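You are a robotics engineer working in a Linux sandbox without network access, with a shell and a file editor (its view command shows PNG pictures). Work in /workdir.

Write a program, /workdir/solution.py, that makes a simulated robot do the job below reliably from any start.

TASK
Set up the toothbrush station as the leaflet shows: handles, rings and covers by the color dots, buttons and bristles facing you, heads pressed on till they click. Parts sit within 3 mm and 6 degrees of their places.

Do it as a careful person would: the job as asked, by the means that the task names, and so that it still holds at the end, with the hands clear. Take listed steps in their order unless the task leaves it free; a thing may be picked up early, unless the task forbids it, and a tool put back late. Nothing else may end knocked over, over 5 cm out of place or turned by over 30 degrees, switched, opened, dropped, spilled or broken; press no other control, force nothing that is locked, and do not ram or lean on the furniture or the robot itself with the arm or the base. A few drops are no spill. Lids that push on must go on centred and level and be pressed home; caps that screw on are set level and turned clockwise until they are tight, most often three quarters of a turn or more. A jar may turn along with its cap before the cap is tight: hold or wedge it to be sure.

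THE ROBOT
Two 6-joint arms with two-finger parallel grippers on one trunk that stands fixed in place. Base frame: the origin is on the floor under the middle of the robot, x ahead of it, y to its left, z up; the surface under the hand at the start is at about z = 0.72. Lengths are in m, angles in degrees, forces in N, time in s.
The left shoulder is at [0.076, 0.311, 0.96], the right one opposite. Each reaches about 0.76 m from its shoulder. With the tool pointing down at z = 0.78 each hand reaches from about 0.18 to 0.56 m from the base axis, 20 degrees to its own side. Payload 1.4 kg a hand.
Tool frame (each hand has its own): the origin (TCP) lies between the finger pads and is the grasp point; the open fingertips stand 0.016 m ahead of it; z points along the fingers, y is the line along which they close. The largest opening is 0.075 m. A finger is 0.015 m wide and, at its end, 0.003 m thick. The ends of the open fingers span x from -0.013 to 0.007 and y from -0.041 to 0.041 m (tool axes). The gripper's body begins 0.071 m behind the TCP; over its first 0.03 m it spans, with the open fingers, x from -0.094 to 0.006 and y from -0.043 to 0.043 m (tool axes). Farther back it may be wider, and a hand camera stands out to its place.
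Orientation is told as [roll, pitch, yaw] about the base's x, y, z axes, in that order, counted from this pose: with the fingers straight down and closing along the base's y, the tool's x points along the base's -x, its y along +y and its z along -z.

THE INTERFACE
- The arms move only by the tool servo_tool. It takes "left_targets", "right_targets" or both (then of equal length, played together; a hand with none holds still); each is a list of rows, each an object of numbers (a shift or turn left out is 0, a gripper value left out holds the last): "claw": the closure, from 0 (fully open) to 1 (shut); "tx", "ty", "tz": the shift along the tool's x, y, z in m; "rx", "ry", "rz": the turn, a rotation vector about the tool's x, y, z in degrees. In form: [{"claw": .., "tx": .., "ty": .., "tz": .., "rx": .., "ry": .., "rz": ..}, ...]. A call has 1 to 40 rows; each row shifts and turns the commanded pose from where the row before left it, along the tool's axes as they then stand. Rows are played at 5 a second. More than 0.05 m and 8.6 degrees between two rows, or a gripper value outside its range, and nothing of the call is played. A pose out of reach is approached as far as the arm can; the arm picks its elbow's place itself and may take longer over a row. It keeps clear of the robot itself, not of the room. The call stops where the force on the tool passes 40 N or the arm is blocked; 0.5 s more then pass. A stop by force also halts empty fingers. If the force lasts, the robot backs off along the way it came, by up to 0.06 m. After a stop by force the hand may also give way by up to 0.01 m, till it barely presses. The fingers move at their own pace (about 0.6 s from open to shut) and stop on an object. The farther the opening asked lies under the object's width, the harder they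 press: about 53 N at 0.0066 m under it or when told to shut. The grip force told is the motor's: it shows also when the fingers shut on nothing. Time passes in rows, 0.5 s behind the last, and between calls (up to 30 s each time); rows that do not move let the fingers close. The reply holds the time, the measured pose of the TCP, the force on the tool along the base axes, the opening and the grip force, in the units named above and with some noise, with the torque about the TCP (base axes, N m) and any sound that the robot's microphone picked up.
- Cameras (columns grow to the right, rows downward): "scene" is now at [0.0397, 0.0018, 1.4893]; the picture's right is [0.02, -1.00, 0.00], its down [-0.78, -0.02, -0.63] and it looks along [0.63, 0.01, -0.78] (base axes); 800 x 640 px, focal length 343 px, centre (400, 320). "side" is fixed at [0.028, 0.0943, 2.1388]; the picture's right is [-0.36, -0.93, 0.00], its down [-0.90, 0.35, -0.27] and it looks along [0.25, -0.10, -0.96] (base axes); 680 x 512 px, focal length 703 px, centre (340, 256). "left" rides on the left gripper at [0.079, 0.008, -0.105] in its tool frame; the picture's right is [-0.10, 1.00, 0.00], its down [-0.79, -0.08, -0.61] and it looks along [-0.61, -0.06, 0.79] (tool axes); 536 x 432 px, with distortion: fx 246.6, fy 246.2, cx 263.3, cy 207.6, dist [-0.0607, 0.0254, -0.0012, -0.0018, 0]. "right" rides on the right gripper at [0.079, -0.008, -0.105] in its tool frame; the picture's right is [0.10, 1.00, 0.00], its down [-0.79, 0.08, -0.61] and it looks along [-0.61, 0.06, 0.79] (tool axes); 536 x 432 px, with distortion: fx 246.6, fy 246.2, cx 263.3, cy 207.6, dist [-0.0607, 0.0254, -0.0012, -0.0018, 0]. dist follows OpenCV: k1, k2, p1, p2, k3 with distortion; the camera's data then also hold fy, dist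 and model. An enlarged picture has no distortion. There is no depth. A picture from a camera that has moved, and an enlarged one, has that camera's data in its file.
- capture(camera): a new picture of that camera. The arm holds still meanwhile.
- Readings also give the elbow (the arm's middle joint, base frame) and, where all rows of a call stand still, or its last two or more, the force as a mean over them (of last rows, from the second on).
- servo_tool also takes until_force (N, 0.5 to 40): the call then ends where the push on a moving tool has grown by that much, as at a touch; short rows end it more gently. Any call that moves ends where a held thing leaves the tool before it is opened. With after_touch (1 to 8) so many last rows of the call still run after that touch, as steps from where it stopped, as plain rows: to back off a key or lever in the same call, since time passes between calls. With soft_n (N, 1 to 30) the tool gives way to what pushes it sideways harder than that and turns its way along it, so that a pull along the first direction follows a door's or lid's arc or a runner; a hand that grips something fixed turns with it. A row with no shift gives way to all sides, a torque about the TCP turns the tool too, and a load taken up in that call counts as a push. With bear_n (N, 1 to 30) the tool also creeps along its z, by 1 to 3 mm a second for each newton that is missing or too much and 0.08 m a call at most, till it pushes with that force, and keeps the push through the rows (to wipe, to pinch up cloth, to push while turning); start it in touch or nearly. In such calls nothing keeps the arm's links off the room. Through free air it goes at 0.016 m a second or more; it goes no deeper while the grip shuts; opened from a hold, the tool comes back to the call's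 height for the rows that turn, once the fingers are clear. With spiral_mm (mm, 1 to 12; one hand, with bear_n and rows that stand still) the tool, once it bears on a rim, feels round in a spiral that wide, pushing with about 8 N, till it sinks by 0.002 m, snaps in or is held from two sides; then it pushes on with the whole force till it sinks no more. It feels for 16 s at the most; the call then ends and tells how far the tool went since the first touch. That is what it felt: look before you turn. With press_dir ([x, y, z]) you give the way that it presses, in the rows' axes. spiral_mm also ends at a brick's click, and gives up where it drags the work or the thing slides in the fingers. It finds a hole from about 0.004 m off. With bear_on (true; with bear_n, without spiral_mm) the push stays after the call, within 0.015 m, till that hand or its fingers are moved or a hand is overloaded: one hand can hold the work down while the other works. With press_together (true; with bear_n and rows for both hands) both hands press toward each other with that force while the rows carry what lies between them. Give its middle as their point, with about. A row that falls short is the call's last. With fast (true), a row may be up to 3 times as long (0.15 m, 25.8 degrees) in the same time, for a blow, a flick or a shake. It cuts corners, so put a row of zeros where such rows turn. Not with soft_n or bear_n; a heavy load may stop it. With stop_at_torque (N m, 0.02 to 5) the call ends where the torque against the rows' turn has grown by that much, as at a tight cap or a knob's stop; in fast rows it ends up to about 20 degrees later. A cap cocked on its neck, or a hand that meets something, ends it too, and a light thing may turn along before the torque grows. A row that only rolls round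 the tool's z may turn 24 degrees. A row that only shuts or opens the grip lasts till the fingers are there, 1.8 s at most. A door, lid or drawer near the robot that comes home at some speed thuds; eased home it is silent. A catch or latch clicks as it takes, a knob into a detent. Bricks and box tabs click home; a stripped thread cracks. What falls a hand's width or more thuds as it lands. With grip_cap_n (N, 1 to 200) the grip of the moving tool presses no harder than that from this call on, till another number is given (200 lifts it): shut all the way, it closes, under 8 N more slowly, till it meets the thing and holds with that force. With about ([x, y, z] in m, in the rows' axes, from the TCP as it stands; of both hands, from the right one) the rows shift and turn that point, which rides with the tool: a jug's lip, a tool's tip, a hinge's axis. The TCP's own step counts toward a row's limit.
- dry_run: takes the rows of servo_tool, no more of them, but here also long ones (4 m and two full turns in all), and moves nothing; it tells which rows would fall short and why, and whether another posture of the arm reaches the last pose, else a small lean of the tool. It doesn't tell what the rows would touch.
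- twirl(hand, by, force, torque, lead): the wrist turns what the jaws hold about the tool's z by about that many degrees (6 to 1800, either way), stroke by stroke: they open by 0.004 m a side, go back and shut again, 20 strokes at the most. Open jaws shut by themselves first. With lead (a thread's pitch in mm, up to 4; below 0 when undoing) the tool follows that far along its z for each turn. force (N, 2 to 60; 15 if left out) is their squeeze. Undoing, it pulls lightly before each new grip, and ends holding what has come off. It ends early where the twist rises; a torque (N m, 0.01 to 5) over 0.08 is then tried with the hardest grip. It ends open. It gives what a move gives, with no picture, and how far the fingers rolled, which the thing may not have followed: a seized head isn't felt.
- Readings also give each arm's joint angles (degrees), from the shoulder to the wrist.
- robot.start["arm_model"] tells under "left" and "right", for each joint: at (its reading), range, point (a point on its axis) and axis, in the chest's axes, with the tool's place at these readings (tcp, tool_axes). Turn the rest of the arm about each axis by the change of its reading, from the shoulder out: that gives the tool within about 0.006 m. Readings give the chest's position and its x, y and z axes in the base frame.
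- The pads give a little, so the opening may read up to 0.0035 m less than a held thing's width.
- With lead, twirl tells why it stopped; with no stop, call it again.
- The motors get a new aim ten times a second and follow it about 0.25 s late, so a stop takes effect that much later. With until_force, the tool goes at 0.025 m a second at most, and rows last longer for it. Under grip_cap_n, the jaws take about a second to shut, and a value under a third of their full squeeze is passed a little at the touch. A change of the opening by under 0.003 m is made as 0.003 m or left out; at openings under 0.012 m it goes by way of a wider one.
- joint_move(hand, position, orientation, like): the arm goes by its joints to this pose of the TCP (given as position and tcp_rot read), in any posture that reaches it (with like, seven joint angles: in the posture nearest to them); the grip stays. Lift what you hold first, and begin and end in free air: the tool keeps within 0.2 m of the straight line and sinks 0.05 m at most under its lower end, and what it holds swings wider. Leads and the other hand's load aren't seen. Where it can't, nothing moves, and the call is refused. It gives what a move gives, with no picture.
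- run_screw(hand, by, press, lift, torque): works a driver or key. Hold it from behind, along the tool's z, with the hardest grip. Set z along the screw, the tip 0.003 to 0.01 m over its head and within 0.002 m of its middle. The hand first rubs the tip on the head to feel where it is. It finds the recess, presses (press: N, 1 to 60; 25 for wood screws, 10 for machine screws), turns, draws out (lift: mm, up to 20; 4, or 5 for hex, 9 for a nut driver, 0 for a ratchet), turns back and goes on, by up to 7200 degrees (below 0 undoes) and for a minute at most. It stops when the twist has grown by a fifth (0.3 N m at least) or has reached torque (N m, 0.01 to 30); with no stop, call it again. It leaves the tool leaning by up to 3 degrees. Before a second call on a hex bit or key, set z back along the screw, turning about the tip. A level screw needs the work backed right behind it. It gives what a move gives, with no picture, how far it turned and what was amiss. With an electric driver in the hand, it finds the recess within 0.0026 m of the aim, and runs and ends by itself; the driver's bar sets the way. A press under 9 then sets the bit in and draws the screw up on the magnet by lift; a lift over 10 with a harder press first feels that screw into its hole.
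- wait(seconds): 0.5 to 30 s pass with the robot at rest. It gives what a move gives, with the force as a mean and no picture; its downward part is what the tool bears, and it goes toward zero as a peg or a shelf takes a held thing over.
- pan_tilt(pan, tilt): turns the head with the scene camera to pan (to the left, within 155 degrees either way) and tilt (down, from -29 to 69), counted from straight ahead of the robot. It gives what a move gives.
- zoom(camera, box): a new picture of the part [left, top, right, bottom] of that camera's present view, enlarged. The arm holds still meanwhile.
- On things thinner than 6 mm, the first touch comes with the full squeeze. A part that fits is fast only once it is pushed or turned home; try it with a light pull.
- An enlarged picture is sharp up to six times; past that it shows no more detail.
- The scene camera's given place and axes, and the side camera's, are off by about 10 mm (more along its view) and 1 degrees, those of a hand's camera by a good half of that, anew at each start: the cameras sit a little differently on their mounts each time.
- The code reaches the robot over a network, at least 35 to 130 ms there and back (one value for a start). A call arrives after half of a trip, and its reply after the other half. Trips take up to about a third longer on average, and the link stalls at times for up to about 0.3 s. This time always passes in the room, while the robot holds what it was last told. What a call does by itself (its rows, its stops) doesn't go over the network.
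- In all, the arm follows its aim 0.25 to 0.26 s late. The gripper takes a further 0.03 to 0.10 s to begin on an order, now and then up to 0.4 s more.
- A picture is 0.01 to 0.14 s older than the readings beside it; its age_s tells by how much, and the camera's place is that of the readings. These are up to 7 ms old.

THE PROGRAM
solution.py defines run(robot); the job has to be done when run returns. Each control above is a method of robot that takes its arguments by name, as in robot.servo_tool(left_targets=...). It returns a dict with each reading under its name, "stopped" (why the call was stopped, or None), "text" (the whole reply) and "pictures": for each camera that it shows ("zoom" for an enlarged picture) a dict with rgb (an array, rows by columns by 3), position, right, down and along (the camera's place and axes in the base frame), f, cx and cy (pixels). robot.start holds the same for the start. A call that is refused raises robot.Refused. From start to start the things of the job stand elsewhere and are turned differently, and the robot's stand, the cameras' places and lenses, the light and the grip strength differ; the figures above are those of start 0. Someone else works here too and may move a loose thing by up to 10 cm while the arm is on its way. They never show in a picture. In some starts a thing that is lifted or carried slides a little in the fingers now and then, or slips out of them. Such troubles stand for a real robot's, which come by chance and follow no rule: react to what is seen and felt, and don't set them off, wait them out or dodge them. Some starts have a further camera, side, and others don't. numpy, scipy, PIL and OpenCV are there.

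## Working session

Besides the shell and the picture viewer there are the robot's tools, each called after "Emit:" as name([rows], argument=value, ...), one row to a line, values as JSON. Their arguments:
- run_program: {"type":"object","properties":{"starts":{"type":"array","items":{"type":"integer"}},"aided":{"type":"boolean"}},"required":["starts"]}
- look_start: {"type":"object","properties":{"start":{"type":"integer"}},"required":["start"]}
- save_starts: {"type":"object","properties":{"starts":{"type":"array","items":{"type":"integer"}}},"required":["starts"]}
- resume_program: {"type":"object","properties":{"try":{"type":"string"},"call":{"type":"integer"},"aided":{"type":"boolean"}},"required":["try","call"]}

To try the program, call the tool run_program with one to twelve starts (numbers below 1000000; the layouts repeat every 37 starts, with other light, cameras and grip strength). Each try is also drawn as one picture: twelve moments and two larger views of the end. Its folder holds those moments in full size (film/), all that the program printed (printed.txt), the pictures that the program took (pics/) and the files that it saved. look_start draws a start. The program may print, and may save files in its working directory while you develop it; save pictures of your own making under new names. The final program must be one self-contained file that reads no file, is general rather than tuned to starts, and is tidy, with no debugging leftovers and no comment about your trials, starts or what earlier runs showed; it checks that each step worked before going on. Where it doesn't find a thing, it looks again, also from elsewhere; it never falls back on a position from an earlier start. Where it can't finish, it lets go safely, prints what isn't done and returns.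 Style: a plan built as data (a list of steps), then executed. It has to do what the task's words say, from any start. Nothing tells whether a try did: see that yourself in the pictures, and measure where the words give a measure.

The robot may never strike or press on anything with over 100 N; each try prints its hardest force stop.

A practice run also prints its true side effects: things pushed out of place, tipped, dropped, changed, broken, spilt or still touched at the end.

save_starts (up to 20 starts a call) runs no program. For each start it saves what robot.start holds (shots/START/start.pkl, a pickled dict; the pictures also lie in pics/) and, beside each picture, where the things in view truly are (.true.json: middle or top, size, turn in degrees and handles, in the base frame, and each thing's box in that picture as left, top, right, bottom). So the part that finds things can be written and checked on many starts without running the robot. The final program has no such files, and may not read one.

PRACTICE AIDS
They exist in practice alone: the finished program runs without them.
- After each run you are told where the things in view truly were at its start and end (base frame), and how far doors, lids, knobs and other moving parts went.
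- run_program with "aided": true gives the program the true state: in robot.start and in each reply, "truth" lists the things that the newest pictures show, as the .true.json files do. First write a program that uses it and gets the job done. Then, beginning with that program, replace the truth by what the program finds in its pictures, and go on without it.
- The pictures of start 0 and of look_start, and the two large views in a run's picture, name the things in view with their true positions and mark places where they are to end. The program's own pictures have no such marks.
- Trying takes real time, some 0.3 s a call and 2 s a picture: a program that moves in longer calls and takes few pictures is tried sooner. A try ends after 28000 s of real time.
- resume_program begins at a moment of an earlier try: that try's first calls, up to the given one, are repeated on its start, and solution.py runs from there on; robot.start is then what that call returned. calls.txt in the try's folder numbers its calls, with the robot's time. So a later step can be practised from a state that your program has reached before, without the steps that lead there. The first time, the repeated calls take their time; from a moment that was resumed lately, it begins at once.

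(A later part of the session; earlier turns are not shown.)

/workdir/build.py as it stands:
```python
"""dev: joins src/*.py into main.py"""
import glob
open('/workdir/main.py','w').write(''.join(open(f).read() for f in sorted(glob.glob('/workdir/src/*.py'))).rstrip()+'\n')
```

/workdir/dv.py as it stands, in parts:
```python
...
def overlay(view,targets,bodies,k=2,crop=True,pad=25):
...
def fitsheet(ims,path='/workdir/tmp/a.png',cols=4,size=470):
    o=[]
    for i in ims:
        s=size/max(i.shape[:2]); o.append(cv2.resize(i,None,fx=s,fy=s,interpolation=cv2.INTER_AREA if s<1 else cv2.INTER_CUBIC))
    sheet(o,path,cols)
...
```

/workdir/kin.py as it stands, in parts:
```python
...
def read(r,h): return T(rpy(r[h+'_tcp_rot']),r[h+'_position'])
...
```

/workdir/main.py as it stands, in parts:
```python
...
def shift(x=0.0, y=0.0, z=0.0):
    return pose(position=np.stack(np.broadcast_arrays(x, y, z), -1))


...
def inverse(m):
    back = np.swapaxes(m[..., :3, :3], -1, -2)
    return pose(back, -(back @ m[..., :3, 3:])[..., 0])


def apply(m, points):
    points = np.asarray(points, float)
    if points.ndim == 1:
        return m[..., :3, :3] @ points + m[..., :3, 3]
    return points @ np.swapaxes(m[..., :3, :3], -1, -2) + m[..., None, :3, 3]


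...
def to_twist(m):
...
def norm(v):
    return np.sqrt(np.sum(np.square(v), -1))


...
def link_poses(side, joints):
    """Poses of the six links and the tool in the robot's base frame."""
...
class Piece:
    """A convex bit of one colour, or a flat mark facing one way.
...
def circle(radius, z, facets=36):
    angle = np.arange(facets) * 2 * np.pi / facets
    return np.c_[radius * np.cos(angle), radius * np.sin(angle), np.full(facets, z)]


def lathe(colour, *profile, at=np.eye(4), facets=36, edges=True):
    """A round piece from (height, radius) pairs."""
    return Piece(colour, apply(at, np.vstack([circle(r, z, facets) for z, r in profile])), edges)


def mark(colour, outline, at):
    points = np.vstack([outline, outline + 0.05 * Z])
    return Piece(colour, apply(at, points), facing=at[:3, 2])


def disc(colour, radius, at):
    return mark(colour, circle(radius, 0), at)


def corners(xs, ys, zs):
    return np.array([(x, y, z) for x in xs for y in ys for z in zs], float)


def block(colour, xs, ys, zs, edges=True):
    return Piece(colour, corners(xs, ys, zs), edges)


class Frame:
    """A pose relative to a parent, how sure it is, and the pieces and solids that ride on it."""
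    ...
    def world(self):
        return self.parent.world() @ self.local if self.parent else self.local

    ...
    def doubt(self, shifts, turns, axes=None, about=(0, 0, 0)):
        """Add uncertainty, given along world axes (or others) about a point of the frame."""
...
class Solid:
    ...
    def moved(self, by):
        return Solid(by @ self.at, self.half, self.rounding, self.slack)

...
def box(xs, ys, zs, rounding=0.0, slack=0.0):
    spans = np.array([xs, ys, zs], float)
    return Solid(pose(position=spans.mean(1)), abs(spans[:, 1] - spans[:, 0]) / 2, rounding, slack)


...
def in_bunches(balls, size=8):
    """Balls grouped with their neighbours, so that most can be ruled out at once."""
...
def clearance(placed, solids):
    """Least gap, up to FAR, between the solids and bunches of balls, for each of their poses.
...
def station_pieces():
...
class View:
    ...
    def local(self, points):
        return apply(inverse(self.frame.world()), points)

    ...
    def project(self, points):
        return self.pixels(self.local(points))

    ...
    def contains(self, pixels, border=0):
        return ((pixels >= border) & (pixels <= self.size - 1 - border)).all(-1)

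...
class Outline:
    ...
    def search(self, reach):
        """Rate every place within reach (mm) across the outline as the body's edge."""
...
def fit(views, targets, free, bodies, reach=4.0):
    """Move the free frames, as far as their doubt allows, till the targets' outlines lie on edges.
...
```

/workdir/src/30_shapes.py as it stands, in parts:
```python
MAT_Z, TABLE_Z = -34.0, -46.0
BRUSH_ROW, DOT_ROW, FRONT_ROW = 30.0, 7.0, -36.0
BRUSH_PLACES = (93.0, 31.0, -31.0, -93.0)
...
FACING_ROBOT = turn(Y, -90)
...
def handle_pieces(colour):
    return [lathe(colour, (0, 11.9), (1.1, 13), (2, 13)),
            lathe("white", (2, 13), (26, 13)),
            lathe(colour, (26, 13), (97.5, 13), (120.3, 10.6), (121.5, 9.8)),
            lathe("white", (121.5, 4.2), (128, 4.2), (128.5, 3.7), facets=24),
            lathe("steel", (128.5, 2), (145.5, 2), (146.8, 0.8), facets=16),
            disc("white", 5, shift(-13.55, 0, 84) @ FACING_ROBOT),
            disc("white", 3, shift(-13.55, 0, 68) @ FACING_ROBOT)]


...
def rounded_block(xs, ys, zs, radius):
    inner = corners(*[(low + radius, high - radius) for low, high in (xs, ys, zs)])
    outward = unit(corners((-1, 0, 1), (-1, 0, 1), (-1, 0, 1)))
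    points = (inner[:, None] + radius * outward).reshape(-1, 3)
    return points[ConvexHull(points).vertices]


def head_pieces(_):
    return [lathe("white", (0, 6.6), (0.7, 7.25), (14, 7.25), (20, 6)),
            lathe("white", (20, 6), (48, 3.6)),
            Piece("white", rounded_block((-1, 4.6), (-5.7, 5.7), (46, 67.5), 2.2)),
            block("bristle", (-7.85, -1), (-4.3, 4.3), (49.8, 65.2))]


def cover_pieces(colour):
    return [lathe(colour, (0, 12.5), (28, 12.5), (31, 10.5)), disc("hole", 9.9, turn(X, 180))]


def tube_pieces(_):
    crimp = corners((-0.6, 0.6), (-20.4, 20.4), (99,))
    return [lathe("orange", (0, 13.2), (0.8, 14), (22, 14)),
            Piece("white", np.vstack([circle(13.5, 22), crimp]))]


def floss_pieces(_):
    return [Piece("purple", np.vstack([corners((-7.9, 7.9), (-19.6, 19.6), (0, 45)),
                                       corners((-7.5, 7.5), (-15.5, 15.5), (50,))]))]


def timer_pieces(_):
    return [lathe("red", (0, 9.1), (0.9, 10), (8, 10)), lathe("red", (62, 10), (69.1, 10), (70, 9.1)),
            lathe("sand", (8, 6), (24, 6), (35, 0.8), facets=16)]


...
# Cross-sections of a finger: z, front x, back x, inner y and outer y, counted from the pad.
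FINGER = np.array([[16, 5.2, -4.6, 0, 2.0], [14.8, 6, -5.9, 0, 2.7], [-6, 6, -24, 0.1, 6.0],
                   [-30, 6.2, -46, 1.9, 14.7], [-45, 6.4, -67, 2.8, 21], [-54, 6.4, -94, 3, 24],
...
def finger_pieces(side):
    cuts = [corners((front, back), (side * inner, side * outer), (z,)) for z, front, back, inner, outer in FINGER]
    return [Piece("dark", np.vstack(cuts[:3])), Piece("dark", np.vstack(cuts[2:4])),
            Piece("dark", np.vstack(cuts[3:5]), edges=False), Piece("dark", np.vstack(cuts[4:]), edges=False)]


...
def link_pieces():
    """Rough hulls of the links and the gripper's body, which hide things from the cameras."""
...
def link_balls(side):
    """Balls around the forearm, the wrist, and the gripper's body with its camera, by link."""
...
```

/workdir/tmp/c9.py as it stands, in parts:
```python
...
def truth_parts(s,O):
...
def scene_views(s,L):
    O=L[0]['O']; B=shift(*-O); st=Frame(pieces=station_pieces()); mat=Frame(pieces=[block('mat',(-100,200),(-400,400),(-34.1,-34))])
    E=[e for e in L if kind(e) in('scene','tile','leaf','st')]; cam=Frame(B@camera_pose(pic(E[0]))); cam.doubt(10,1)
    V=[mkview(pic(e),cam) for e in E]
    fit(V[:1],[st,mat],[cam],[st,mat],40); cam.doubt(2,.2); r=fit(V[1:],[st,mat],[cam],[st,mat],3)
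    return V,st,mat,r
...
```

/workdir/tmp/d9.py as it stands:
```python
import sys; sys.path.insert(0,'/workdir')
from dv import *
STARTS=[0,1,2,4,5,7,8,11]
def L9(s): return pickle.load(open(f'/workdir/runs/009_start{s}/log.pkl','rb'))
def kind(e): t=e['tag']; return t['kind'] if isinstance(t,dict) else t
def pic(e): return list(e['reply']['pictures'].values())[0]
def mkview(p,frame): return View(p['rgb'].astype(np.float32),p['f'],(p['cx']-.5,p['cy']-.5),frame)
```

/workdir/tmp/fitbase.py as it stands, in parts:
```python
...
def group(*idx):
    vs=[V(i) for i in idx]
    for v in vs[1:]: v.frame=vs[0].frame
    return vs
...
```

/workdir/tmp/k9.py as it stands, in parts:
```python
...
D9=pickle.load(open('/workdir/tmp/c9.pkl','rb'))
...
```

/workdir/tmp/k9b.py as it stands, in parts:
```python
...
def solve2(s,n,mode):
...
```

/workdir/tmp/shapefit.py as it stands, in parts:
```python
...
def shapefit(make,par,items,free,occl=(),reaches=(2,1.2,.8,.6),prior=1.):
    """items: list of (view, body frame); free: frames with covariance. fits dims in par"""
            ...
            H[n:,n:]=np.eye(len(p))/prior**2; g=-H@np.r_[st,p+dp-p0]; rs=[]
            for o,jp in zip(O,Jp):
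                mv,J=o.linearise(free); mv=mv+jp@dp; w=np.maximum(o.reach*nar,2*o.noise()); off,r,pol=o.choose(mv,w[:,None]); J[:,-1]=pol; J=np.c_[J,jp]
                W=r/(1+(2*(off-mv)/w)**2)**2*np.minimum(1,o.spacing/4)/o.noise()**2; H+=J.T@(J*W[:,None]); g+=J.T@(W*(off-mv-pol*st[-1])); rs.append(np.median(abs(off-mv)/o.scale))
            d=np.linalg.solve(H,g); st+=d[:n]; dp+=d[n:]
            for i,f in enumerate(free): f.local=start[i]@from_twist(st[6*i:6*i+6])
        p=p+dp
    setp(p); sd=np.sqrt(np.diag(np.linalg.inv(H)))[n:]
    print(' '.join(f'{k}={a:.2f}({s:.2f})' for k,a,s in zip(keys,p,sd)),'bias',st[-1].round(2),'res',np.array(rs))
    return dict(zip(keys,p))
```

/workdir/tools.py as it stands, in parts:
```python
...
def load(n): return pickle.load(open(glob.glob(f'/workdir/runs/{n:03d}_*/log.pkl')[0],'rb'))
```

View /workdir/tmp/a.png

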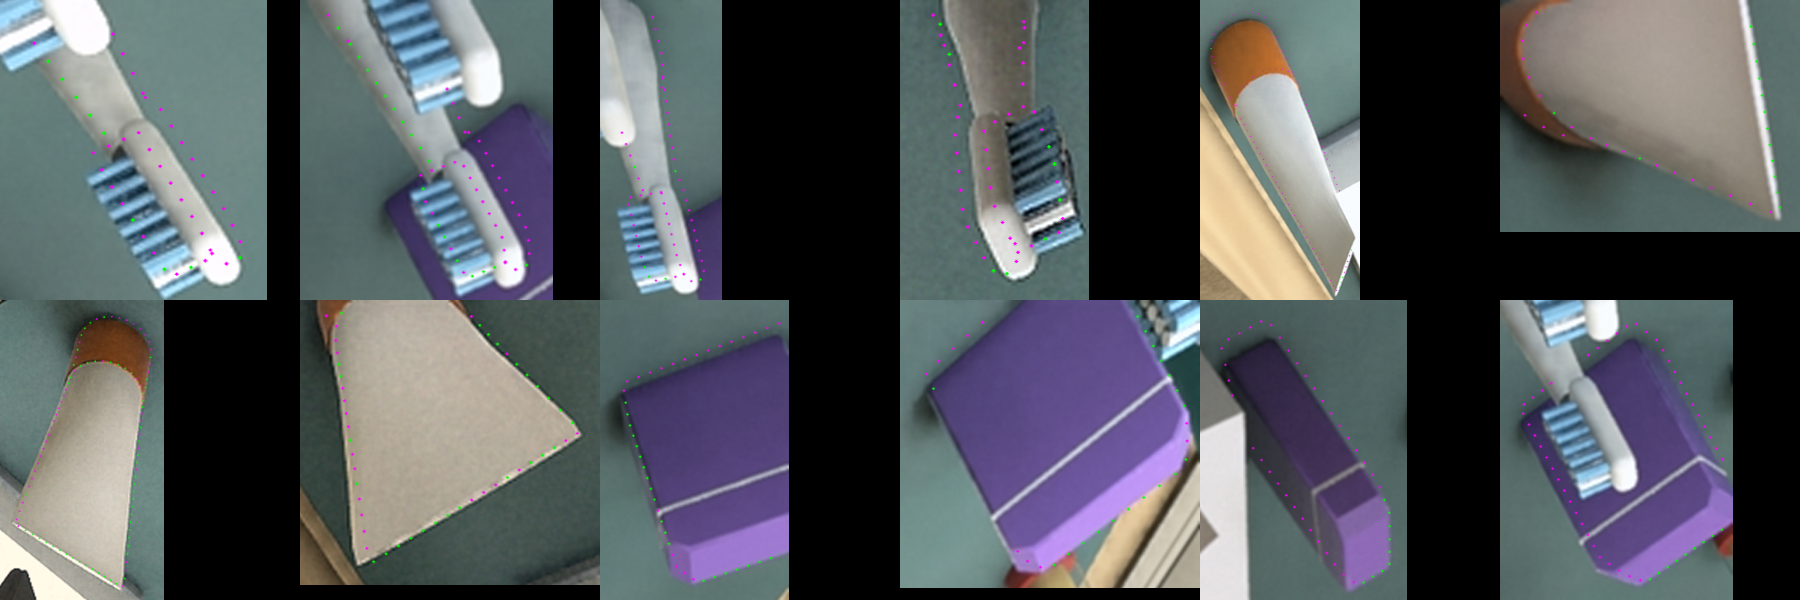

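```bash
cd /workdir/tmp; cat > s9.py <<'EOF'
from k9b import *
import k9
old=k9.data
def data2(s,n):
    q,c,cam,mo,B=old(s,n); k=q[:,2]>58; return q[k],c[k],cam[k],mo,B
import k9b; k9b.data=data2
print(np.array([solve2(s,n,'scale')[0][18] for s in STARTS for n in SIDES]))
print(np.array([solve2(s,n,'none')[0][:6] for s in STARTS for n in SIDES]).mean(0))
from c9 import *
from shapefit import shapefit
G=pickle.load(open('gain9.pkl','rb')); MO=pickle.load(open('mount9.pkl','rb')); PARTS=pickle.load(open('parts9.pkl','rb'))
for s in (0,2,5,11):
    L=L9(s); out=[]; st=Frame(pieces=station_pieces()); mat=Frame(pieces=[block('mat',(-100,200),(-400,400),(-34.1,-34))]); T=truth_parts(s,L[0]['O']); P=PARTS[s]
    for r in D9[s]['rec']:
        if r['sup']>.9 and np.sqrt(np.trace(r['cov'][:3,:3]))<.7:
            v=mkview(pic(L[r['i']]),Frame(r['cam'])); v.image=v.image*G[s,r['hand']]; v.frame.doubt(1,.2); out.append(v)
    V=scene_views(s,L)[0][1:4]; V[0].frame.doubt(2,.2)
    for v in V: v.image=v.image*G[s,'scene']
    P=[p for p in P if p.kind!='handle']
    for p in P: p.covariance*=0; p.doubt(3,(0,0,3))
    for reach in(4,2): r=fit(out+V,P+[st],P+[v.frame for v in out]+[V[0].frame],P+[st,mat],reach)
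    print(s,len(out)); 
    for p in P:
        t=[t for t in T if t.name==p.name]; t=min(t,key=lambda t:norm(t.local[:3,3]-p.local[:3,3]))
        if s in(0,11): print('  %s %s z%.1f d'%(p.kind,t.local[:2,3].round(0),p.local[2,3]),(p.local-t.local)[:3,3].round(1),'%.2f'%r[p][0])
EOF
python s9.py
```

```text
[-0.18  0.3  -0.43 -0.14  0.16 -0.4  -0.02  0.01  0.    0.05 -0.11 -0.16 -0.1  -0.08 -0.15  0.35]
[ 4.05 -1.31  9.78  0.01 -1.02 -0.02]
0 60
  ring [174. 180.] z-22.3 d [-2.5  0.5  3.7] 0.62
  cover [ 168. -316.] z-30.1 d [-2.5  0.5  3.9] 0.84
  ring [ 174. -232.] z-22.2 d [-2.5  0.3  3.8] 0.60
  cover [128. 310.] z-30.2 d [-2.3  0.4  3.8] 0.61
  ring [ 174. -180.] z-22.2 d [-2.5  0.5  3.8] 0.62
  cover [168. 344.] z-30.4 d [-2.3  0.7  3.6] 0.58
  ring [174. 232.] z-26.8 d [ 1.1  1.8 -0.8] 0.28
  cover [ 112. -296.] z-30.0 d [-2.4  0.6  4. ] 0.88
  tube [-58. 210.] z-30.0 d [-2.8  0.4  4. ] 0.62
  case [126.  -2.] z-30.1 d [-2.6  0.6  3.9] 0.79
  timer [ -22. -194.] z-30.0 d [-2.5  0.6  4. ] 0.73
  cup [ 174. -114.] z-30.0 d [-2.5  0.6  4. ] 0.71
  head [107. 233.] z-31.9 d [-3.9 -1.   2.1] 0.59
  head [107. 181.] z-32.0 d [-3.9 -1.   2. ] 0.65
  head [ 107. -181.] z-31.8 d [-4.1  1.1  2.2] 0.72
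  head [ 107. -233.] z-31.6 d [-4.1  1.1  2.4] 0.73
2 60
5 52
11 60
  ring [174. 180.] z-22.6 d [-2.4  0.5  3.4] 0.55
  cover [ 130. -340.] z-30.2 d [-2.5  0.7  3.8] 0.76
  ring [ 174. -232.] z-22.3 d [-2.6  0.4  3.7] 0.56
  cover [112. 322.] z-30.5 d [-2.5  0.6  3.5] 0.67
  ring [ 174. -180.] z-22.2 d [-2.6  0.5  3.8] 0.64
  ring [174. 232.] z-22.8 d [-2.3  0.9  3.2] 0.38
  cover [ 112. -296.] z-30.1 d [-2.4  0.5  3.9] 0.80
  tube [-72. 200.] z-30.0 d [-2.6  0.3  4. ] 0.61
  case [124. 102.] z-30.4 d [-2.4  0.5  3.6] 0.70
  timer [168. -12.] z-30.3 d [-2.6  0.4  3.7] 0.68
  cup [182.  82.] z-30.4 d [-2.4  0.4  3.6] 0.59
  head [107. 233.] z-32.1 d [-3.9 -1.   1.9] 0.60
  head [107. 181.] z-32.3 d [-3.9 -1.   1.7] 0.66
  head [ 107. -181.] z-32.1 d [-4.1  1.1  1.9] 0.66
  head [ 107. -233.] z-31.6 d [-4.1  1.   2.4] 0.64
```

```bash
cd /workdir; sed -i 's/MAT_Z, TABLE_Z = -34.0, -46.0/MAT_Z, TABLE_Z = -30.0, -42.0/' src/30_shapes.py; python - <<'EOF'
s=open('/workdir/src/30_shapes.py').read()
a=s.index('FINGER = np.array'); b=s.index('WIDEST')
s=s[:a]+'''FINGER = np.array([[15.6, 5, -5, 0, 2.2], [15.2, 6.1, -7.7, 0, 2.76], [-10.5, 5.8, -27.4, 0.47, 7.57],
                   [-30, 6.3, -46.7, 2.1, 14.9], [-45, 6.4, -67, 2.8, 21], [-54, 6.4, -94, 3, 24],
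                   [-70, 6.4, -94, 3, 24]])
'''+s[b:]
open('/workdir/src/30_shapes.py','w').write(s)
EOF
python build.py
cd tmp; cat > h9b.py <<'EOF'
from c9 import *
from shapefit import shapefit
G=pickle.load(open('gain9.pkl','rb')); MO=pickle.load(open('mount9.pkl','rb')); D9=pickle.load(open('c9.pkl','rb')); PARTS=pickle.load(open('parts9.pkl','rb'))
def hand_views(s):
    L=L9(s); out=[]; st=Frame(pieces=station_pieces()); P=PARTS[s]=truth_parts(s,L[0]['O'])
    for p in P:
        p.local=shift(-2.5,.5,4)@p.local
        if p.kind=='head': p.local=shift(103,np.sign(p.local[1,3])*(abs(p.local[1,3])-1+.5*np.sign(-p.local[1,3])),-30)
    for r in D9[s]['rec']:
        if r['sup']>.9 and np.sqrt(np.trace(r['cov'][:3,:3]))<.7:
            v=mkview(pic(L[r['i']]),Frame(r['cam'])); v.image=v.image*G[s,r['hand']]; tool=Frame(inverse(MO[s,r['hand']]),v.frame,pieces=link_pieces()[-1]); w=r['reply'][r['hand']+'_grip_width']*500
            v.occl=[tool]+[Frame(shift(y=k*w),tool,finger_pieces(k)) for k in(1,-1)]+P+[st]; out.append(v)
    V=scene_views(s,L)[0][1:4]
    for v in V: v.image=v.image*G[s,'scene']; v.occl=P+[st]
    out+=V; Q=[p for p in P if p.kind in('cover','ring','cup','timer')]
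    for reach in(3,1.5):
        for v in out: v.frame.covariance*=0; v.frame.doubt(1.5,.3); fit([v],[st]+Q,[v.frame],v.occl,reach)
    return out
VV={s:hand_views(s) for s in (0,2,5,11)}
def run(kind,make,par,yaw,z=.01,n=4,c=(0,0,30.),reaches=(2,1.2,.8)):
    items=[];free=[]
    for s,V in VV.items():
        for b in [b for b in PARTS[s] if b.kind==kind]:
            b.covariance=np.zeros((6,6)); b.doubt((1.5,1.5,z),(.01,.01,yaw)); free.append(b)
            cc=apply(b.world(),np.array(c)); W=[v for v in V if v.local(cc)[2]>30 and v.contains(v.project(cc),15)]
            W.sort(key=lambda v:-v.focal/v.local(cc)[2]); items+=[(v,b) for v in W[:12]]
    p=shapefit(make,par,items,free,reaches=reaches,prior=1.5)
    return [overlay(v,[b],v.occl,k=3,pad=10) for v,b in sorted(items,key=lambda t:-t[0].focal/t[0].local(t[1].world()[:3,3])[2])[:n]],free
def head(p,b): return [lathe('white',(p['z0'],p['r0']-.6),(p['z0']+.7,p['r0']),(p['z1'],p['r0']),(20,p['r2'])),lathe('white',(20,p['r2']),(47,p['r3'])),
    Piece('white',rounded_block((p['x0'],p['x1']),(-p['w'],p['w']),(44,p['top']),2.2)),block('bristle',(p['bx'],p['x0']),(-p['bw'],p['bw']),(p['b0'],p['b1']))]
ims,fr=run('head',head,dict(z0=0,r0=7.25,z1=12,r2=6,r3=3.6,x0=-1,x1=4.6,w=5.7,top=66,bx=-7.85,bw=4.3,b0=48,b1=63.7),3); print(np.array([to_twist(f.local) for f in fr[:4]])[:,[0,1,5]].ravel())
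def tube(p,b): return [lathe('orange',(0,p['r']-.8),(.8,p['r']),(p['c'],p['r'])),Piece('white',np.vstack([circle(p['rb'],p['c']),corners((-p['t'],p['t']),(-p['w'],p['w']),(p['top'],))]))]
ims+=run('tube',tube,dict(r=14,c=22,rb=13.5,t=.6,w=20.4,top=98),5)[0]
def floss(p,b): return [Piece('purple',np.vstack([corners((-p['t'],p['t']),(-p['w'],p['w']),(0,p['z'])),corners((-p['t2'],p['t2']),(-p['w2'],p['w2']),(p['top'],))]))]
ims+=run('case',floss,dict(t=7.9,w=19.6,z=45,t2=7.5,w2=15.5,top=50),5)[0]
run('cover',lambda p,b:[lathe(b.name.split()[0],(0,p['r']),(p['z'],p['r']),(p['top'],p['r2']))],dict(r=12.5,z=28,top=31,r2=10.5),.01)
run('ring',lambda p,b:[lathe(b.name.split()[0],(p['z'],p['r']-.4),(p['z']+.4,p['r']),(p['top']-.4,p['r']),(p['top'],p['r']-.4))],dict(r=10,z=0,top=6),.01,c=(0,0,3.))
run('cup',lambda p,b:[lathe('teal',(0,p['r']-.5),(.5,p['r']),(p['z'],p['r'])),lathe('teal',(p['z'],p['r']),(p['top'],p['r2']))],dict(r=17,z=24,top=48,r2=20.1),.01)
run('timer',lambda p,b:[lathe('red',(0,p['r']-.9),(.9,p['r']),(p['z'],p['r'])),lathe('red',(p['z2'],p['r']),(p['top']-.9,p['r']),(p['top'],p['r']-.9))],dict(r=10,z=8,z2=62,top=70),.01)
fr=run('handle',lambda p,b:[lathe(b.name.split()[0],(0,p['r']-1.1),(1.1,p['r']),(2,p['r'])),lathe('white',(2,p['r']),(26,p['r'])),lathe(b.name.split()[0],(26,p['r']),(p['z1'],p['r']),(p['z2']-1.2,p['r2']),(p['z2'],p['r2']-.8)),lathe('white',(p['z2'],p['rc']),(p['z3'],p['rc']),(p['z3']+.5,p['rc']-.5)),lathe('steel',(p['z3']+.5,2),(p['top']-1.3,2),(p['top'],.8)),disc('white',5,shift(-13.55,0,p['b1'])@FACING_ROBOT),disc('white',3,shift(-13.55,0,p['b2'])@FACING_ROBOT)],dict(r=13,z1=97.5,z2=121.5,r2=10.6,rc=4.2,z3=128,top=146.8,b1=84,b2=68),.5,z=.5,c=(0,0,80.))[1]; print([f.local[:3,3] for f in fr[:4]])
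b=Frame(); items=[(v,b) for V in VV.values() for v in V[-10:]]
shapefit(lambda p,b:[block('mat',(p['x0'],p['x1']),(p['y0'],p['y1']),(-30.1,-30))],dict(x0=-101,x1=197,y0=-398,y1=398),items,[],reaches=(5,3,2,1),prior=4)
def stn(p,b):
    o=[block('white',(-p['x'],p['x']),(-p['y'],p['y']),(-.1,0))]
    for y in BRUSH_PLACES: o+=[disc('hole',p['r'],shift(p['bx'],y*p['k']/93)),disc('dot',6,shift(p['dx'],y*p['k']/93))]
    for k in('tube','timer','cup'): o.append(disc('hole',p[k+'r'],shift(p['fx'],p[k])))
    return o+[mark('hole',corners((-p['sx'],p['sx']),(-p['sy'],p['sy']),(0,)),shift(p['fx'],p['floss']))]
st=Frame(); items=[(v,st) for V in VV.values() for v in V[-14:]]
for v,_ in items: v.occl=v.occl[:-1]
shapefit(stn,dict(x=65,y=130,r=13.5,bx=30,dx=7,k=93,tuber=14.5,timerr=10.5,cupr=17.5,fx=-36,tube=95,timer=-34,cup=-93,floss=30,sx=8.75,sy=20.75),items,[],reaches=(1,.7))
fitsheet(ims,cols=6,size=300)
EOF
sed -i "s/,'res',np.array(rs))/,'res %.2f'%np.median(rs))/" shapefit.py; sed -i 's/(-100,200),(-400,400),(-34.1,-34)/(-101,197),(-398,398),(-30.1,-30)/g' c9.py; python h9b.py
```

```text
z0=-0.31(0.05) r0=7.36(0.02) z1=12.21(0.20) r2=6.11(0.02) r3=3.59(0.03) x0=-0.98(0.04) x1=4.69(0.03) w=5.59(0.02) top=65.93(0.03) bx=-7.78(0.03) bw=3.84(0.02) b0=48.29(0.05) b1=63.90(0.05) bias 0.01 res 0.17
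[ 103.11  231.96   -1.46  102.86  179.88   -0.96  102.9  -179.92    0.35  102.89 -231.95   -0.  ]
r=13.91(0.02) c=23.85(0.05) rb=13.41(0.03) t=0.25(0.04) w=19.87(0.08) top=99.41(0.07) bias -0.07 res 0.27
t=7.72(0.02) w=19.57(0.03) z=45.16(0.18) t2=7.55(0.04) w2=16.43(0.07) top=49.66(0.04) bias -0.09 res 0.18
r=12.40(0.02) z=27.76(0.12) top=31.03(0.06) r2=10.62(0.07) bias -0.12 res 0.25
r=9.72(0.02) z=-0.04(0.04) top=6.26(0.04) bias -0.04 res 0.18
r=16.90(0.02) z=25.35(0.34) top=48.14(0.05) r2=19.97(0.02) bias -0.08 res 0.23
r=9.98(0.02) z=7.96(0.13) z2=61.97(0.04) top=69.95(0.05) bias -0.15 res 0.15
r=12.98(0.01) z1=98.68(0.24) z2=121.90(0.03) r2=10.57(0.03) rc=4.29(0.04) z3=128.11(0.06) top=146.58(0.08) b1=83.66(0.04) b2=67.64(0.05) bias -0.06 res 0.35
[array([ -80.41, -274.25,  -17.04]), array([-79.84, 341.11, -17.45]), array([-79.98, 275.78, -16.83]), array([ -79.99, -340.66,  -17.  ])]
x0=-100.51(0.05) x1=195.98(0.04) y0=-395.85(0.05) y1=395.95(0.05) bias -0.19 res 0.48
x=65.10(0.01) y=130.06(0.01) r=13.39(0.01) bx=29.98(0.01) dx=7.03(0.01) k=92.99(0.01) tuber=14.39(0.01) timerr=10.40(0.01) cupr=17.44(0.01) fx=-36.00(0.01) tube=94.97(0.02) timer=-34.00(0.02) cup=-93.00(0.01) floss=29.95(0.02) sx=8.64(0.01) sy=20.62(0.02) bias -0.06 res 0.11
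```

View /workdir/tmp/a.png

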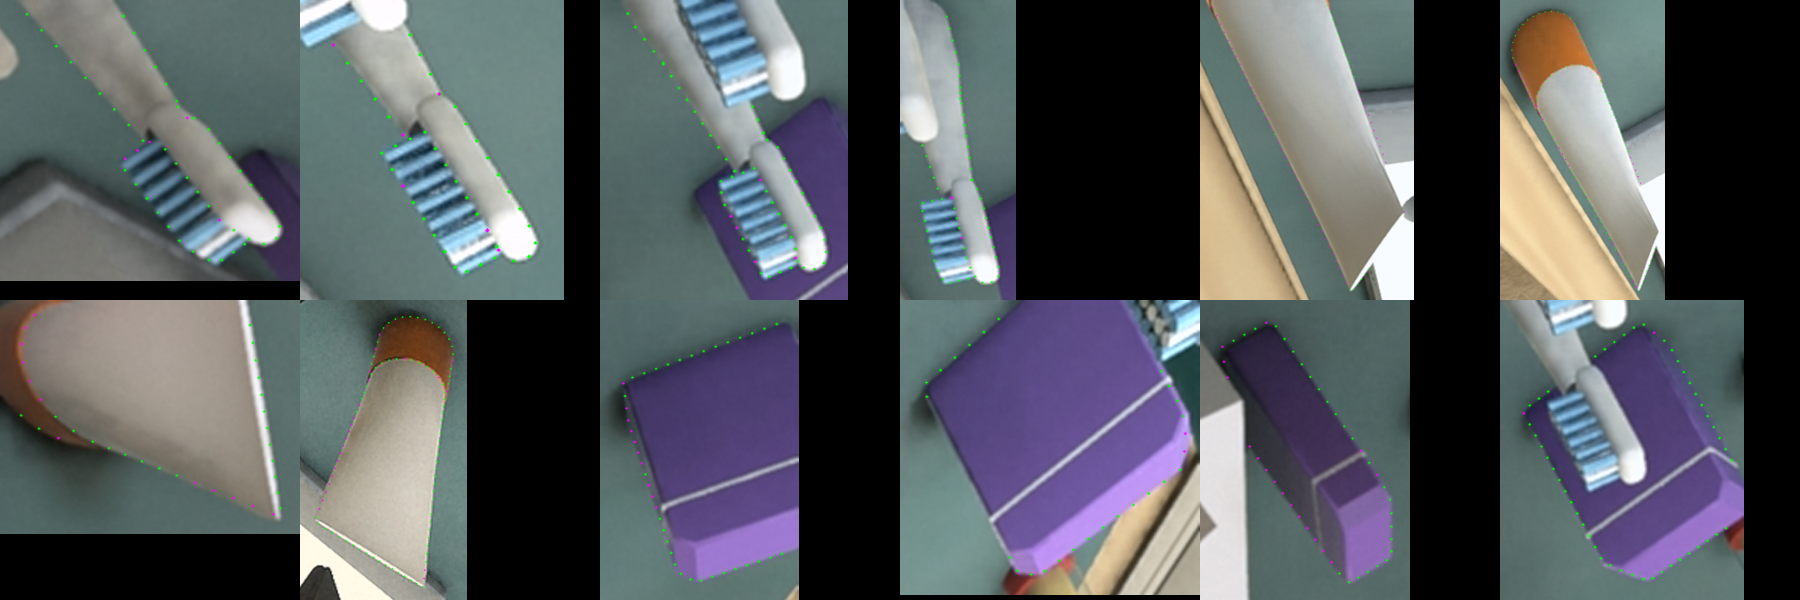

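```bash
cd /workdir/tmp; cat >> h9b.py <<'EOF'
def tube2(p,b):
    mid=circle(1,0)*(p['a'],p['b'],1)+(0,0,62)
    return [lathe('orange',(0,13.2),(.8,14),(24,14)),Piece('white',np.vstack([circle(13.5,24),mid])),Piece('white',np.vstack([mid,corners((-p['t'],p['t']),(-p['w'],p['w']),(p['top'],))]))]
run('tube',tube2,dict(a=7.5,b=16,t=.5,w=20.4,top=99.4),5)
EOF
python h9b.py | tail -1; cat > p9.py <<'EOF'
from d9 import *
import re,collections
why=collections.Counter(); R=[]
for s in STARTS:
    for e in L9(s):
        if kind(e)=='probe':
            t=e['reply']['text'].split('\n')[0]; mm=re.search(r'\(row (\d+): ([^;]*)',t)
            why[mm.group(2)[:60] if mm else t[:60]]+=1; R.append((s,e['tag']['q'],int(mm.group(1)) if mm else 99,mm.group(2) if mm else ''))
print(why.most_common(8)); print(t[:400]); pickle.dump(R,open('p9.pkl','wb'))
EOF
python p9.py
```

```text
a=8.43(0.04) b=16.96(0.05) t=0.17(0.04) w=20.63(0.08) top=99.51(0.07) bias -0.07 res 0.24
[("the arm would meet the robot's body", 124), ('every row is in reach', 98)]
right hand would fall short: row 14, 15, 16, 17, 18, 19, 20, 21, 22, 23, 24, 25, 26, 27, 28, 29, 30 (row 14: the arm would meet the robot's body; short by 0.009 m and 0.0 degrees; no clear posture reaches the last pose from here; it does with the tool turned by [-1.0, 13.0, 8.0] degrees about the base axes)
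```

```bash
cd /workdir; python - <<'EOF'
s=open('/workdir/src/30_shapes.py').read()
a=s.index('def head_pieces'); b=s.index('def cover_pieces')
s=s[:a]+'''def head_pieces(_):
    return [lathe("white", (0, 6.6), (0.7, 7.25), (12.2, 7.25), (20, 6)),
            lathe("white", (20, 6), (47, 3.55)),
            Piece("white", rounded_block((-1, 4.65), (-5.55, 5.55), (44, 66), 2.2)),
            block("bristle", (-7.8, -1), (-3.9, 3.9), (48.2, 63.9))]


'''+s[b:]
a=s.index('def tube_pieces'); b=s.index('def timer_pieces')
s=s[:a]+'''def tube_pieces(_):
    waist, crimp = circle(1, 62) * (8.4, 17, 1), corners((-0.4, 0.4), (-20.6, 20.6), (99.5,))
    return [lathe("orange", (0, 13.2), (0.8, 14), (24, 14)),
            Piece("white", np.vstack([circle(13.5, 24), waist])), Piece("white", np.vstack([waist, crimp]))]


def floss_pieces(_):
    return [Piece("purple", np.vstack([corners((-7.85, 7.85), (-19.7, 19.7), (0, 45)),
                                       corners((-7.6, 7.6), (-16.4, 16.4), (49.8,))]))]


'''+s[b:]
s=s.replace('(97.5, 13), (120.3, 10.6), (121.5, 9.8)','(98.5, 13), (120.7, 10.6), (122, 9.8)').replace('(121.5, 4.2)','(122, 4.2)')
open('/workdir/src/30_shapes.py','w').write(s)
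EOF
python build.py; cd tmp; cat > p9b.py <<'EOF'
from d9 import *
from scipy.optimize import minimize
R=pickle.load(open('p9.pkl','rb')); R=[r for r in R if r[2]>1]
LB={k:in_bunches(b) for k,b in link_balls(-1).items()}
def gaps(q,S):
    L=link_poses(-1,q); return np.array([clearance([(L[k],b)],S) for k,b in LB.items()])
F=[r for r in R if r[2]<99]; qa=np.array([(r[1][r[2]-2]+r[1][r[2]-1])/2 for r in F]); ok=np.vstack([r[1][:r[2]-1] for r in R])
print(len(F),len(R))
def S(p): return [box((-300,p[0]),(-p[1],p[1]),(p[3],p[2]))]
def cost(p):
    g=gaps(qa,S(p)).min(0); h=gaps(ok,S(p)).min(0); return np.sqrt(g**2+9).sum()+.3*np.maximum(-h,0).sum()
r=minimize(cost,[160,420,900,860],method='Nelder-Mead',options=dict(maxfev=250,initial_simplex=np.vstack([[160,420,900,860],[160,420,900,860]+np.eye(4)*25]))); print(r.x)
G=gaps(qa,S(r.x)); print(np.percentile(gaps(ok,S(r.x)).min(0),(0,.5,2,5)))
for k in range(3): x=G.min(0)[G.argmin(0)==k]; print(list(LB)[k],np.sort(x).round(0)[::max(1,len(x)//25)])
L=link_poses(-1,qa)
for i in np.argsort(-G.min(0))[:8]: print(G[:,i].round(0),qa[i].round(0),'wrist',L[4][i,:3,3].round(0),'cam',apply(L[6][i],np.array([88,0,-120.])).round(0))
EOF
python p9b.py
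```

```text
119 217
[136.76 407.37 885.03 885.04]
[-21.9  -18.81 -11.13   1.66]
2 [40. 40. 40. 40. 40. 40. 40. 40. 40. 40. 40. 40. 40. 40. 40. 40. 40. 40. 40. 40. 40. 40. 40. 40. 40. 40. 40. 40.]
3 [ 2. 20.]
6 [-21. -19. -14. -10. -10. -10.  -9.  -9.  -8.  -8.  -7.  -6.  -4.  -4.  -3.   0.   1.   2.   4.   7.   8.  10.  11.  15.  21.  21.  25.  27.  33.  35.]
[40. 40. 40.] [ 42. -29. 142.  42.  86.   6.] wrist [ 187. -185. 1084.] cam [ 103. -240.  988.]
[40. 40. 40.] [ 63. -21. 145.  37. 103. -20.] wrist [ 144. -135. 1047.] cam [ 143. -254.  974.]
[40. 40. 40.] [ -4. -24. 150.  48.  89. -32.] wrist [ 213. -310. 1029.] cam [ 101. -372.  973.]
[40. 40. 40.] [ 52. -18. 144.  35.  85. -31.] wrist [ 182. -144. 1046.] cam [ 176. -254.  961.]
[40. 40. 40.] [ -0. -36. 140.  60.  89. -15.] wrist [ 197. -301. 1103.] cam [  87. -333. 1023.]
[40. 40. 40.] [ 38. -35. 147.  54.  95. -18.] wrist [ 168. -217. 1069.] cam [ 107. -321.  998.]
[40. 40. 40.] [  6. -20. 144.  44.  91.  20.] wrist [ 241. -280. 1047.] cam [ 125. -248.  976.]
[40. 40. 40.] [ 49. -36. 141.  53.  99.  20.] wrist [ 156. -191. 1101.] cam [  66. -238. 1005.]
```

```bash
cd /workdir/tmp; python - <<'EOF'
s=open('p9b.py').read()
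s=s.replace("(p[3],p[2]))]","(p[3],p[2])),rod(p[4],890,p[5]).moved(shift(p[6],-300))]").replace("[160,420,900,860]","[160,420,890,860,60,1010,60]").replace("np.eye(4)*25","np.eye(7)*15").replace('maxfev=250','maxfev=500')
s+='''
o=np.argsort(G.min(0))[:4]
for i in o: print('neg',G[:,i].round(0),qa[i].round(0),'wrist',L[4][i,:3,3].round(0),'cam',apply(L[6][i],np.array([88,0,-120.])).round(0),'tcp',L[6][i,:3,3].round(0))
'''
open('p9b.py','w').write(s)
EOF
python p9b.py
```

```text
119 217
[ 157.27  456.45  850.42  850.43   37.95 1005.85   83.88]
[-22.48  -7.61   0.87   6.15]
2 [40. 40. 40. 40. 40. 40. 40. 40. 40. 40. 40. 40. 40. 40. 40. 40. 40. 40. 40.]
3 [21. 39.]
6 [-22.  -9.  -8.  -7.  -6.  -6.  -5.  -4.  -4.  -4.  -3.  -3.  -3.  -2.  -2.  -2.  -1.  -1.  -0.   0.   1.   2.   3.   3.   6.   9.  12.  15.  20.  21.  28.  32.  35.]
[40. 40. 40.] [ 58. -10. 144.  31. 100.  62.] wrist [ 172. -122. 1022.] cam [  59. -102.  942.]
[40. 40. 40.] [ 52. -18. 144.  35.  85. -31.] wrist [ 182. -144. 1046.] cam [ 176. -254.  961.]
[40. 40. 40.] [-24. -13. 150.  41.  86. -44.] wrist [ 219. -371. 1005.] cam [  99. -415.  949.]
[40. 40. 40.] [ 64.  19. 107.  54.  90.  32.] wrist [ 209.    4. 1042.] cam [ 97. -66. 996.]
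[40. 40. 40.] [ 75. -10. 143.  26. 123. 105.] wrist [ 118.  -87. 1024.] cam [ 56.   1. 935.]
[40. 40. 40.] [ 55. -17. 143.  37.  96.  25.] wrist [ 174. -139. 1047.] cam [  77. -191.  961.]
[40. 40. 40.] [ 27. -22. 146.  55.  91.  70.] wrist [ 201. -228. 1043.] cam [ 105. -138.  994.]
[40. 40. 40.] [ 59.  -4. 135.  33.  94.  -1.] wrist [ 189.  -88. 1039.] cam [ 135. -187.  957.]
neg [ 40.  40. -22.] [ 38. -35. 147.  54.  95. -18.] wrist [ 168. -217. 1069.] cam [ 107. -321.  998.] tcp [ 185. -241.  900.]
neg [ 40.  40. -12.] [-48. -16. 159.  16.  28. -67.] wrist [ 175. -426.  987.] cam [ 163. -436.  848.] tcp [ 287. -358.  876.]
neg [ 40.  40. -12.] [ 34. -28. 140.  48.  90.   6.] wrist [ 202. -204. 1087.] cam [ 105. -253.  999.] tcp [ 213. -191.  916.]
neg [40. 40. -9.] [ 16. -25. 139.  51.  91.  15.] wrist [ 229. -251. 1079.] cam [ 112. -251. 1003.] tcp [ 227. -244.  908.]
```

```bash
cd /workdir/tmp; cat > p9c.py <<'EOF'
from d9 import *
R=pickle.load(open('p9.pkl','rb')); R=[r for r in R if r[2]>1]
k=2; im=np.full((2*330+20,1300,3),255,np.uint8)
def pt(p,c,r):
    cv2.circle(im,(int((100-p[1])*k),int((300-p[0])*k)),r,c,-1 if r>2 else 1)
    if r>2: cv2.putText(im,'%d'%p[2],(int((100-p[1])*k)+4,int((300-p[0])*k)),0,.4,c)
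for s,q,row,_ in R:
    L=link_poses(-1,q); c=apply(L[6],np.array([88,-7,-120.]))
    if row<99: pt((c[row-1]+c[row-2])/2,(200,0,0),3)
    else: pt(c[-1],(0,130,0),3)
for x in(0,100,152,200): cv2.line(im,(0,(300-x)*k),(1300,(300-x)*k),(200,200,200)); cv2.putText(im,'x%d'%x,(0,(300-x)*k),0,.5,(0,0,0))
for y in(0,-100,-200,-300,-410): cv2.line(im,((100-y)*k,0),((100-y)*k,700),(200,200,200)); cv2.putText(im,'y%d'%y,((100-y)*k,670),0,.5,(0,0,0))
side=pickle.load(open('../shots/1/start.pkl','rb'))['pictures']['side']['rgb']
cv2.imwrite('a.png',np.hstack([im,cv2.resize(side[200:,60:],(620,312)).repeat(1,0).copy().tolist() and np.pad(side[150:,60:],((0,680-362),(0,0),(0,0)))])[...,::-1])
EOF
python p9c.py
```

```text
(no output)
```

View /workdir/tmp/a.png

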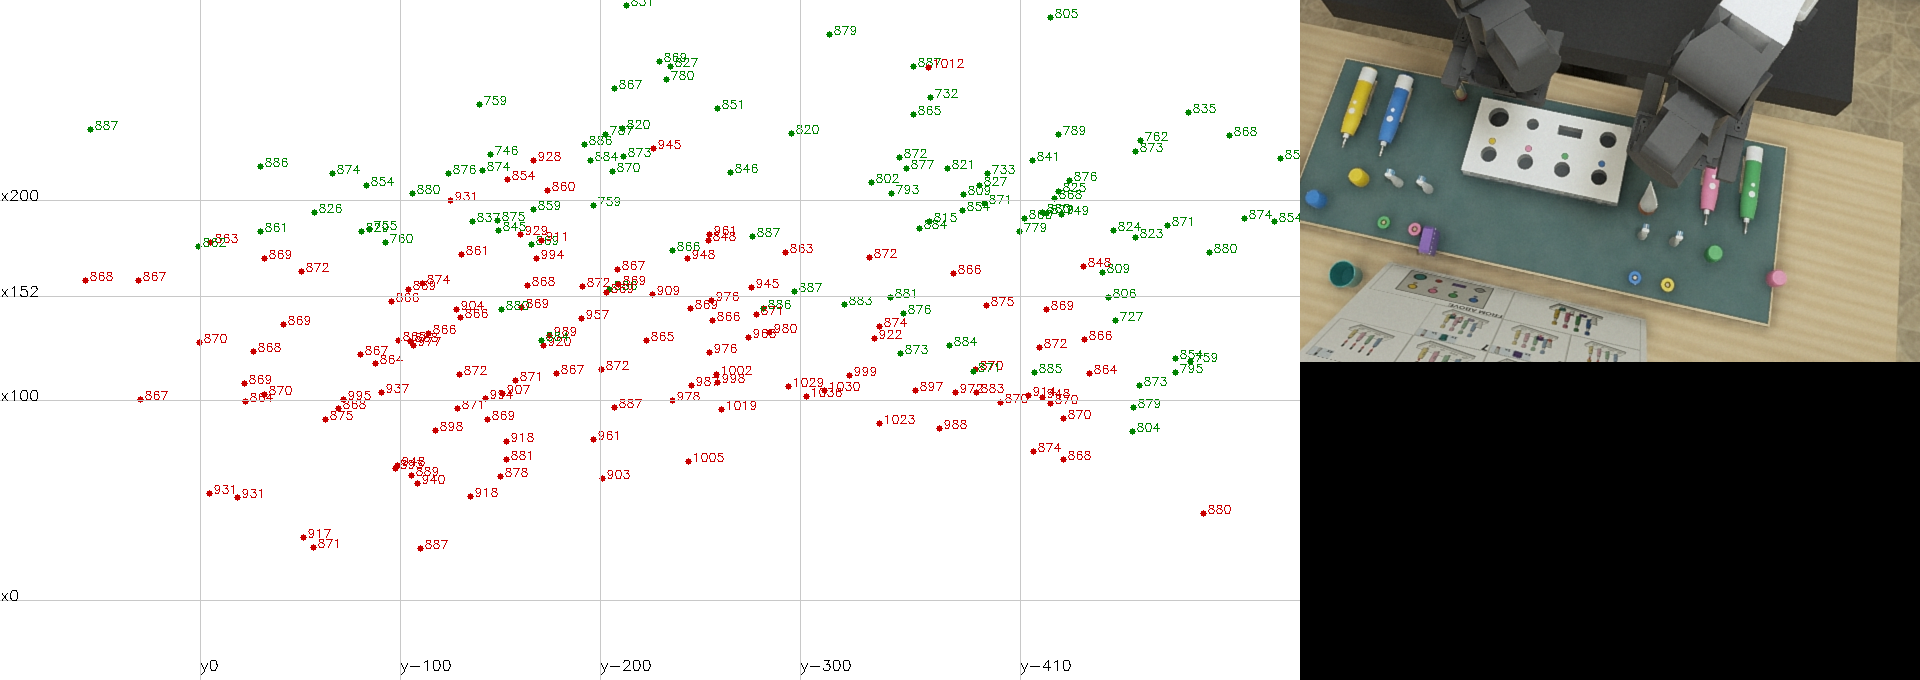

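```bash
cd /workdir/tmp; cat > p9d.py <<'EOF'
from d9 import *
R=pickle.load(open('p9.pkl','rb')); R=[r for r in R if r[2]>1]
LB={k:in_bunches(b) for k,b in link_balls(-1).items()}
def gaps(q,S): L=link_poses(-1,q); return clearance([(L[k],b) for k,b in LB.items() if k!=2],S)
P=[box((-300,156),(-418,418),(805,846))]
F=[r for r in R if r[2]<99]; qa=np.array([(r[1][r[2]-2]+r[1][r[2]-1])/2 for r in F]); ok=np.vstack([r[1][:r[2]-1] for r in R])
g=gaps(qa,P); print(np.sort(g).round(0)); print(np.percentile(gaps(ok,P),(0,.3,1,2)))
odd=qa[g>12]; L=link_poses(-1,odd); c=apply(L[6],np.array([88,-7,-120.]))
c0=apply(inverse(L[0]),c[:,None])[:,0]; c1=apply(inverse(L[1]),c[:,None])[:,0]
o=np.argsort(c0[:,0])
for i in o[::2]: print(odd[i].round(0),'cam base',c[i].round(0),'in link0',c0[i].round(0),'link1',c1[i].round(0))
EOF
python p9d.py
```

```text
[-4. -3. -2. -2. -2. -2. -1. -1. -1. -1. -0. -0. -0.  0.  1.  1.  1.  1.  1.  1.  1.  1.  1.  1.  2.  2.  2.  2.  2.  2.  2.  2.  2.  3.  3.  3.  3.  3.  4.  4.  4.  4.  4.  5.  5.  5.  6.  6.  6.
  6.  6.  7.  7.  7.  8.  8. 10. 10. 11. 14. 14. 15. 16. 19. 20. 22. 26. 29. 29. 30. 33. 35. 37. 38. 39. 39. 40. 40. 40. 40. 40. 40. 40. 40. 40. 40. 40. 40. 40. 40. 40. 40. 40. 40. 40. 40. 40. 40.
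 40. 40. 40. 40. 40. 40. 40. 40. 40. 40. 40. 40. 40. 40. 40. 40. 40. 40. 40. 40. 40.]
[ 0.32  2.63  6.14 10.41]
[ 38. -35. 147.  54.  95. -18.] cam base [ 112. -325. 1000.] in link0 [ 26. -51.  40.] link1 [ 28. -51.  29.]
[ 14. -24. 136.  64.  88.  -4.] cam base [ 102. -303. 1037.] in link0 [ 40. -14.  77.] link1 [ 49. -14.  62.]
[-25. -30. 135.  59.  72.   0.] cam base [ 105. -312. 1030.] in link0 [46.  8. 70.] link1 [58.  8. 48.]
[ 49. -36. 141.  53.  99.  20.] cam base [  69. -244. 1005.] in link0 [48. 30. 45.] link1 [49. 30. 20.]
[ 19. -25. 157.  32.  81. -27.] cam base [ 131. -337.  922.] in link0 [ 55. -58. -38.] link1 [ 16. -58. -49.]
[ 16. -25. 139.  51.  91.  15.] cam base [ 113. -258. 1002.] in link0 [62. 25. 42.] link1 [56. 25. 21.]
[ 49. -25. 147.  39.  88. -14.] cam base [ 131. -274.  963.] in link0 [ 66. -37.   3.] link1 [ 43. -37. -16.]
[  6. -20. 144.  44.  91.  20.] cam base [ 124. -255.  976.] in link0 [68. 38. 16.] link1 [51. 38. -1.]
[ 42. -29. 142.  42.  86.   6.] cam base [ 107. -246.  987.] in link0 [71.  9. 27.] link1 [58.  9. -1.]
[-19. -28. 162.  28.  82. -48.] cam base [ 102. -414.  915.] in link0 [ 77. -95. -45.] link1 [ 28. -95. -67.]
[ 51. -30. 152.  32.  84. -26.] cam base [ 156. -276.  946.] in link0 [ 80. -59. -14.] link1 [ 45. -59. -42.]
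[-24. -13. 150.  41.  86. -44.] cam base [ 101. -421.  949.] in link0 [ 87. -94. -11.] link1 [ 63. -94. -26.]
[-52. -22. 159.  12.  59. -19.] cam base [ 104. -388.  884.] in link0 [ 97. -19. -76.] link1 [  42.  -19. -100.]
[ 27. -22. 146.  55.  91.  70.] cam base [ 101. -143.  994.] in link0 [108. 121.  34.] link1 [ 94. 121.  -1.]
[ 52. -18. 144.  35.  85. -31.] cam base [ 183. -255.  961.] in link0 [111. -69.   1.] link1 [ 87. -69. -26.]
[ 56. -14. 151.   9.  82.  30.] cam base [  79. -153.  918.] in link0 [133.  66. -42.] link1 [ 99.  66. -67.]
[ 81.   3. 142.  11. 141.  -4.] cam base [ 127. -171.  921.] in link0 [138. -46. -39.] link1 [120. -46. -33.]
[ 65. -31. 153.  53. 127.  95.] cam base [  52. -135.  918.] in link0 [145.  78. -42.] link1 [  86.   78. -100.]
[ 63.   1. 140.  21. 109.  24.] cam base [ 103. -151.  907.] in link0 [152.  29. -53.] link1 [133.  29. -51.]
[ 58. -10. 144.  31. 100.  62.] cam base [  59. -109.  941.] in link0 [161. 103. -19.] link1 [135. 103. -44.]
[ 67.   8. 121.  50.  92. -18.] cam base [ 171. -168.  995.] in link0 [165. -50.  35.] link1 [139. -50.  54.]
[ 38. -36. 151.  54. 106. 107.] cam base [ 127. -107.  978.] in link0 [172. 111.  18.] link1 [134. 111. -74.]
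[ 69.   1. 139.  18. 116.  34.] cam base [  85. -118.  898.] in link0 [179.  42. -62.] link1 [161.  42. -58.]
[ 83.   9. 141.  -8. 139. -16.] cam base [ 145. -128.  905.] in link0 [181. -63. -55.] link1 [168. -63. -30.]
[ 61.  17. 125.  31. 102. -10.] cam base [ 183. -160.  930.] in link0 [182. -38. -30.] link1 [164. -38.  17.]
[ 65.  -9. 153.  -8.  96.  43.] cam base [ 66. -98. 894.] in link0 [186.  79. -66.] link1 [153.  79. -92.]
[-78. -14. 150.  40.  44. -93.] cam base [  43. -502.  881.] in link0 [194. -58. -79.] link1 [ 149.  -58. -120.]
[ 75.   5. 124.  36. 111.  33.] cam base [ 67. -99. 949.] in link0 [196.  45. -11.] link1 [177.  45.   4.]
[ 64.  19. 107.  54.  90.  32.] cam base [100. -72. 996.] in link0 [223.  64.  36.] link1 [181.  64.  99.]
[ 76.  22. 107.  54. 119.  62.] cam base [ 51. -19. 932.] in link0 [270.  77. -28.] link1 [243.  77.  67.]
```

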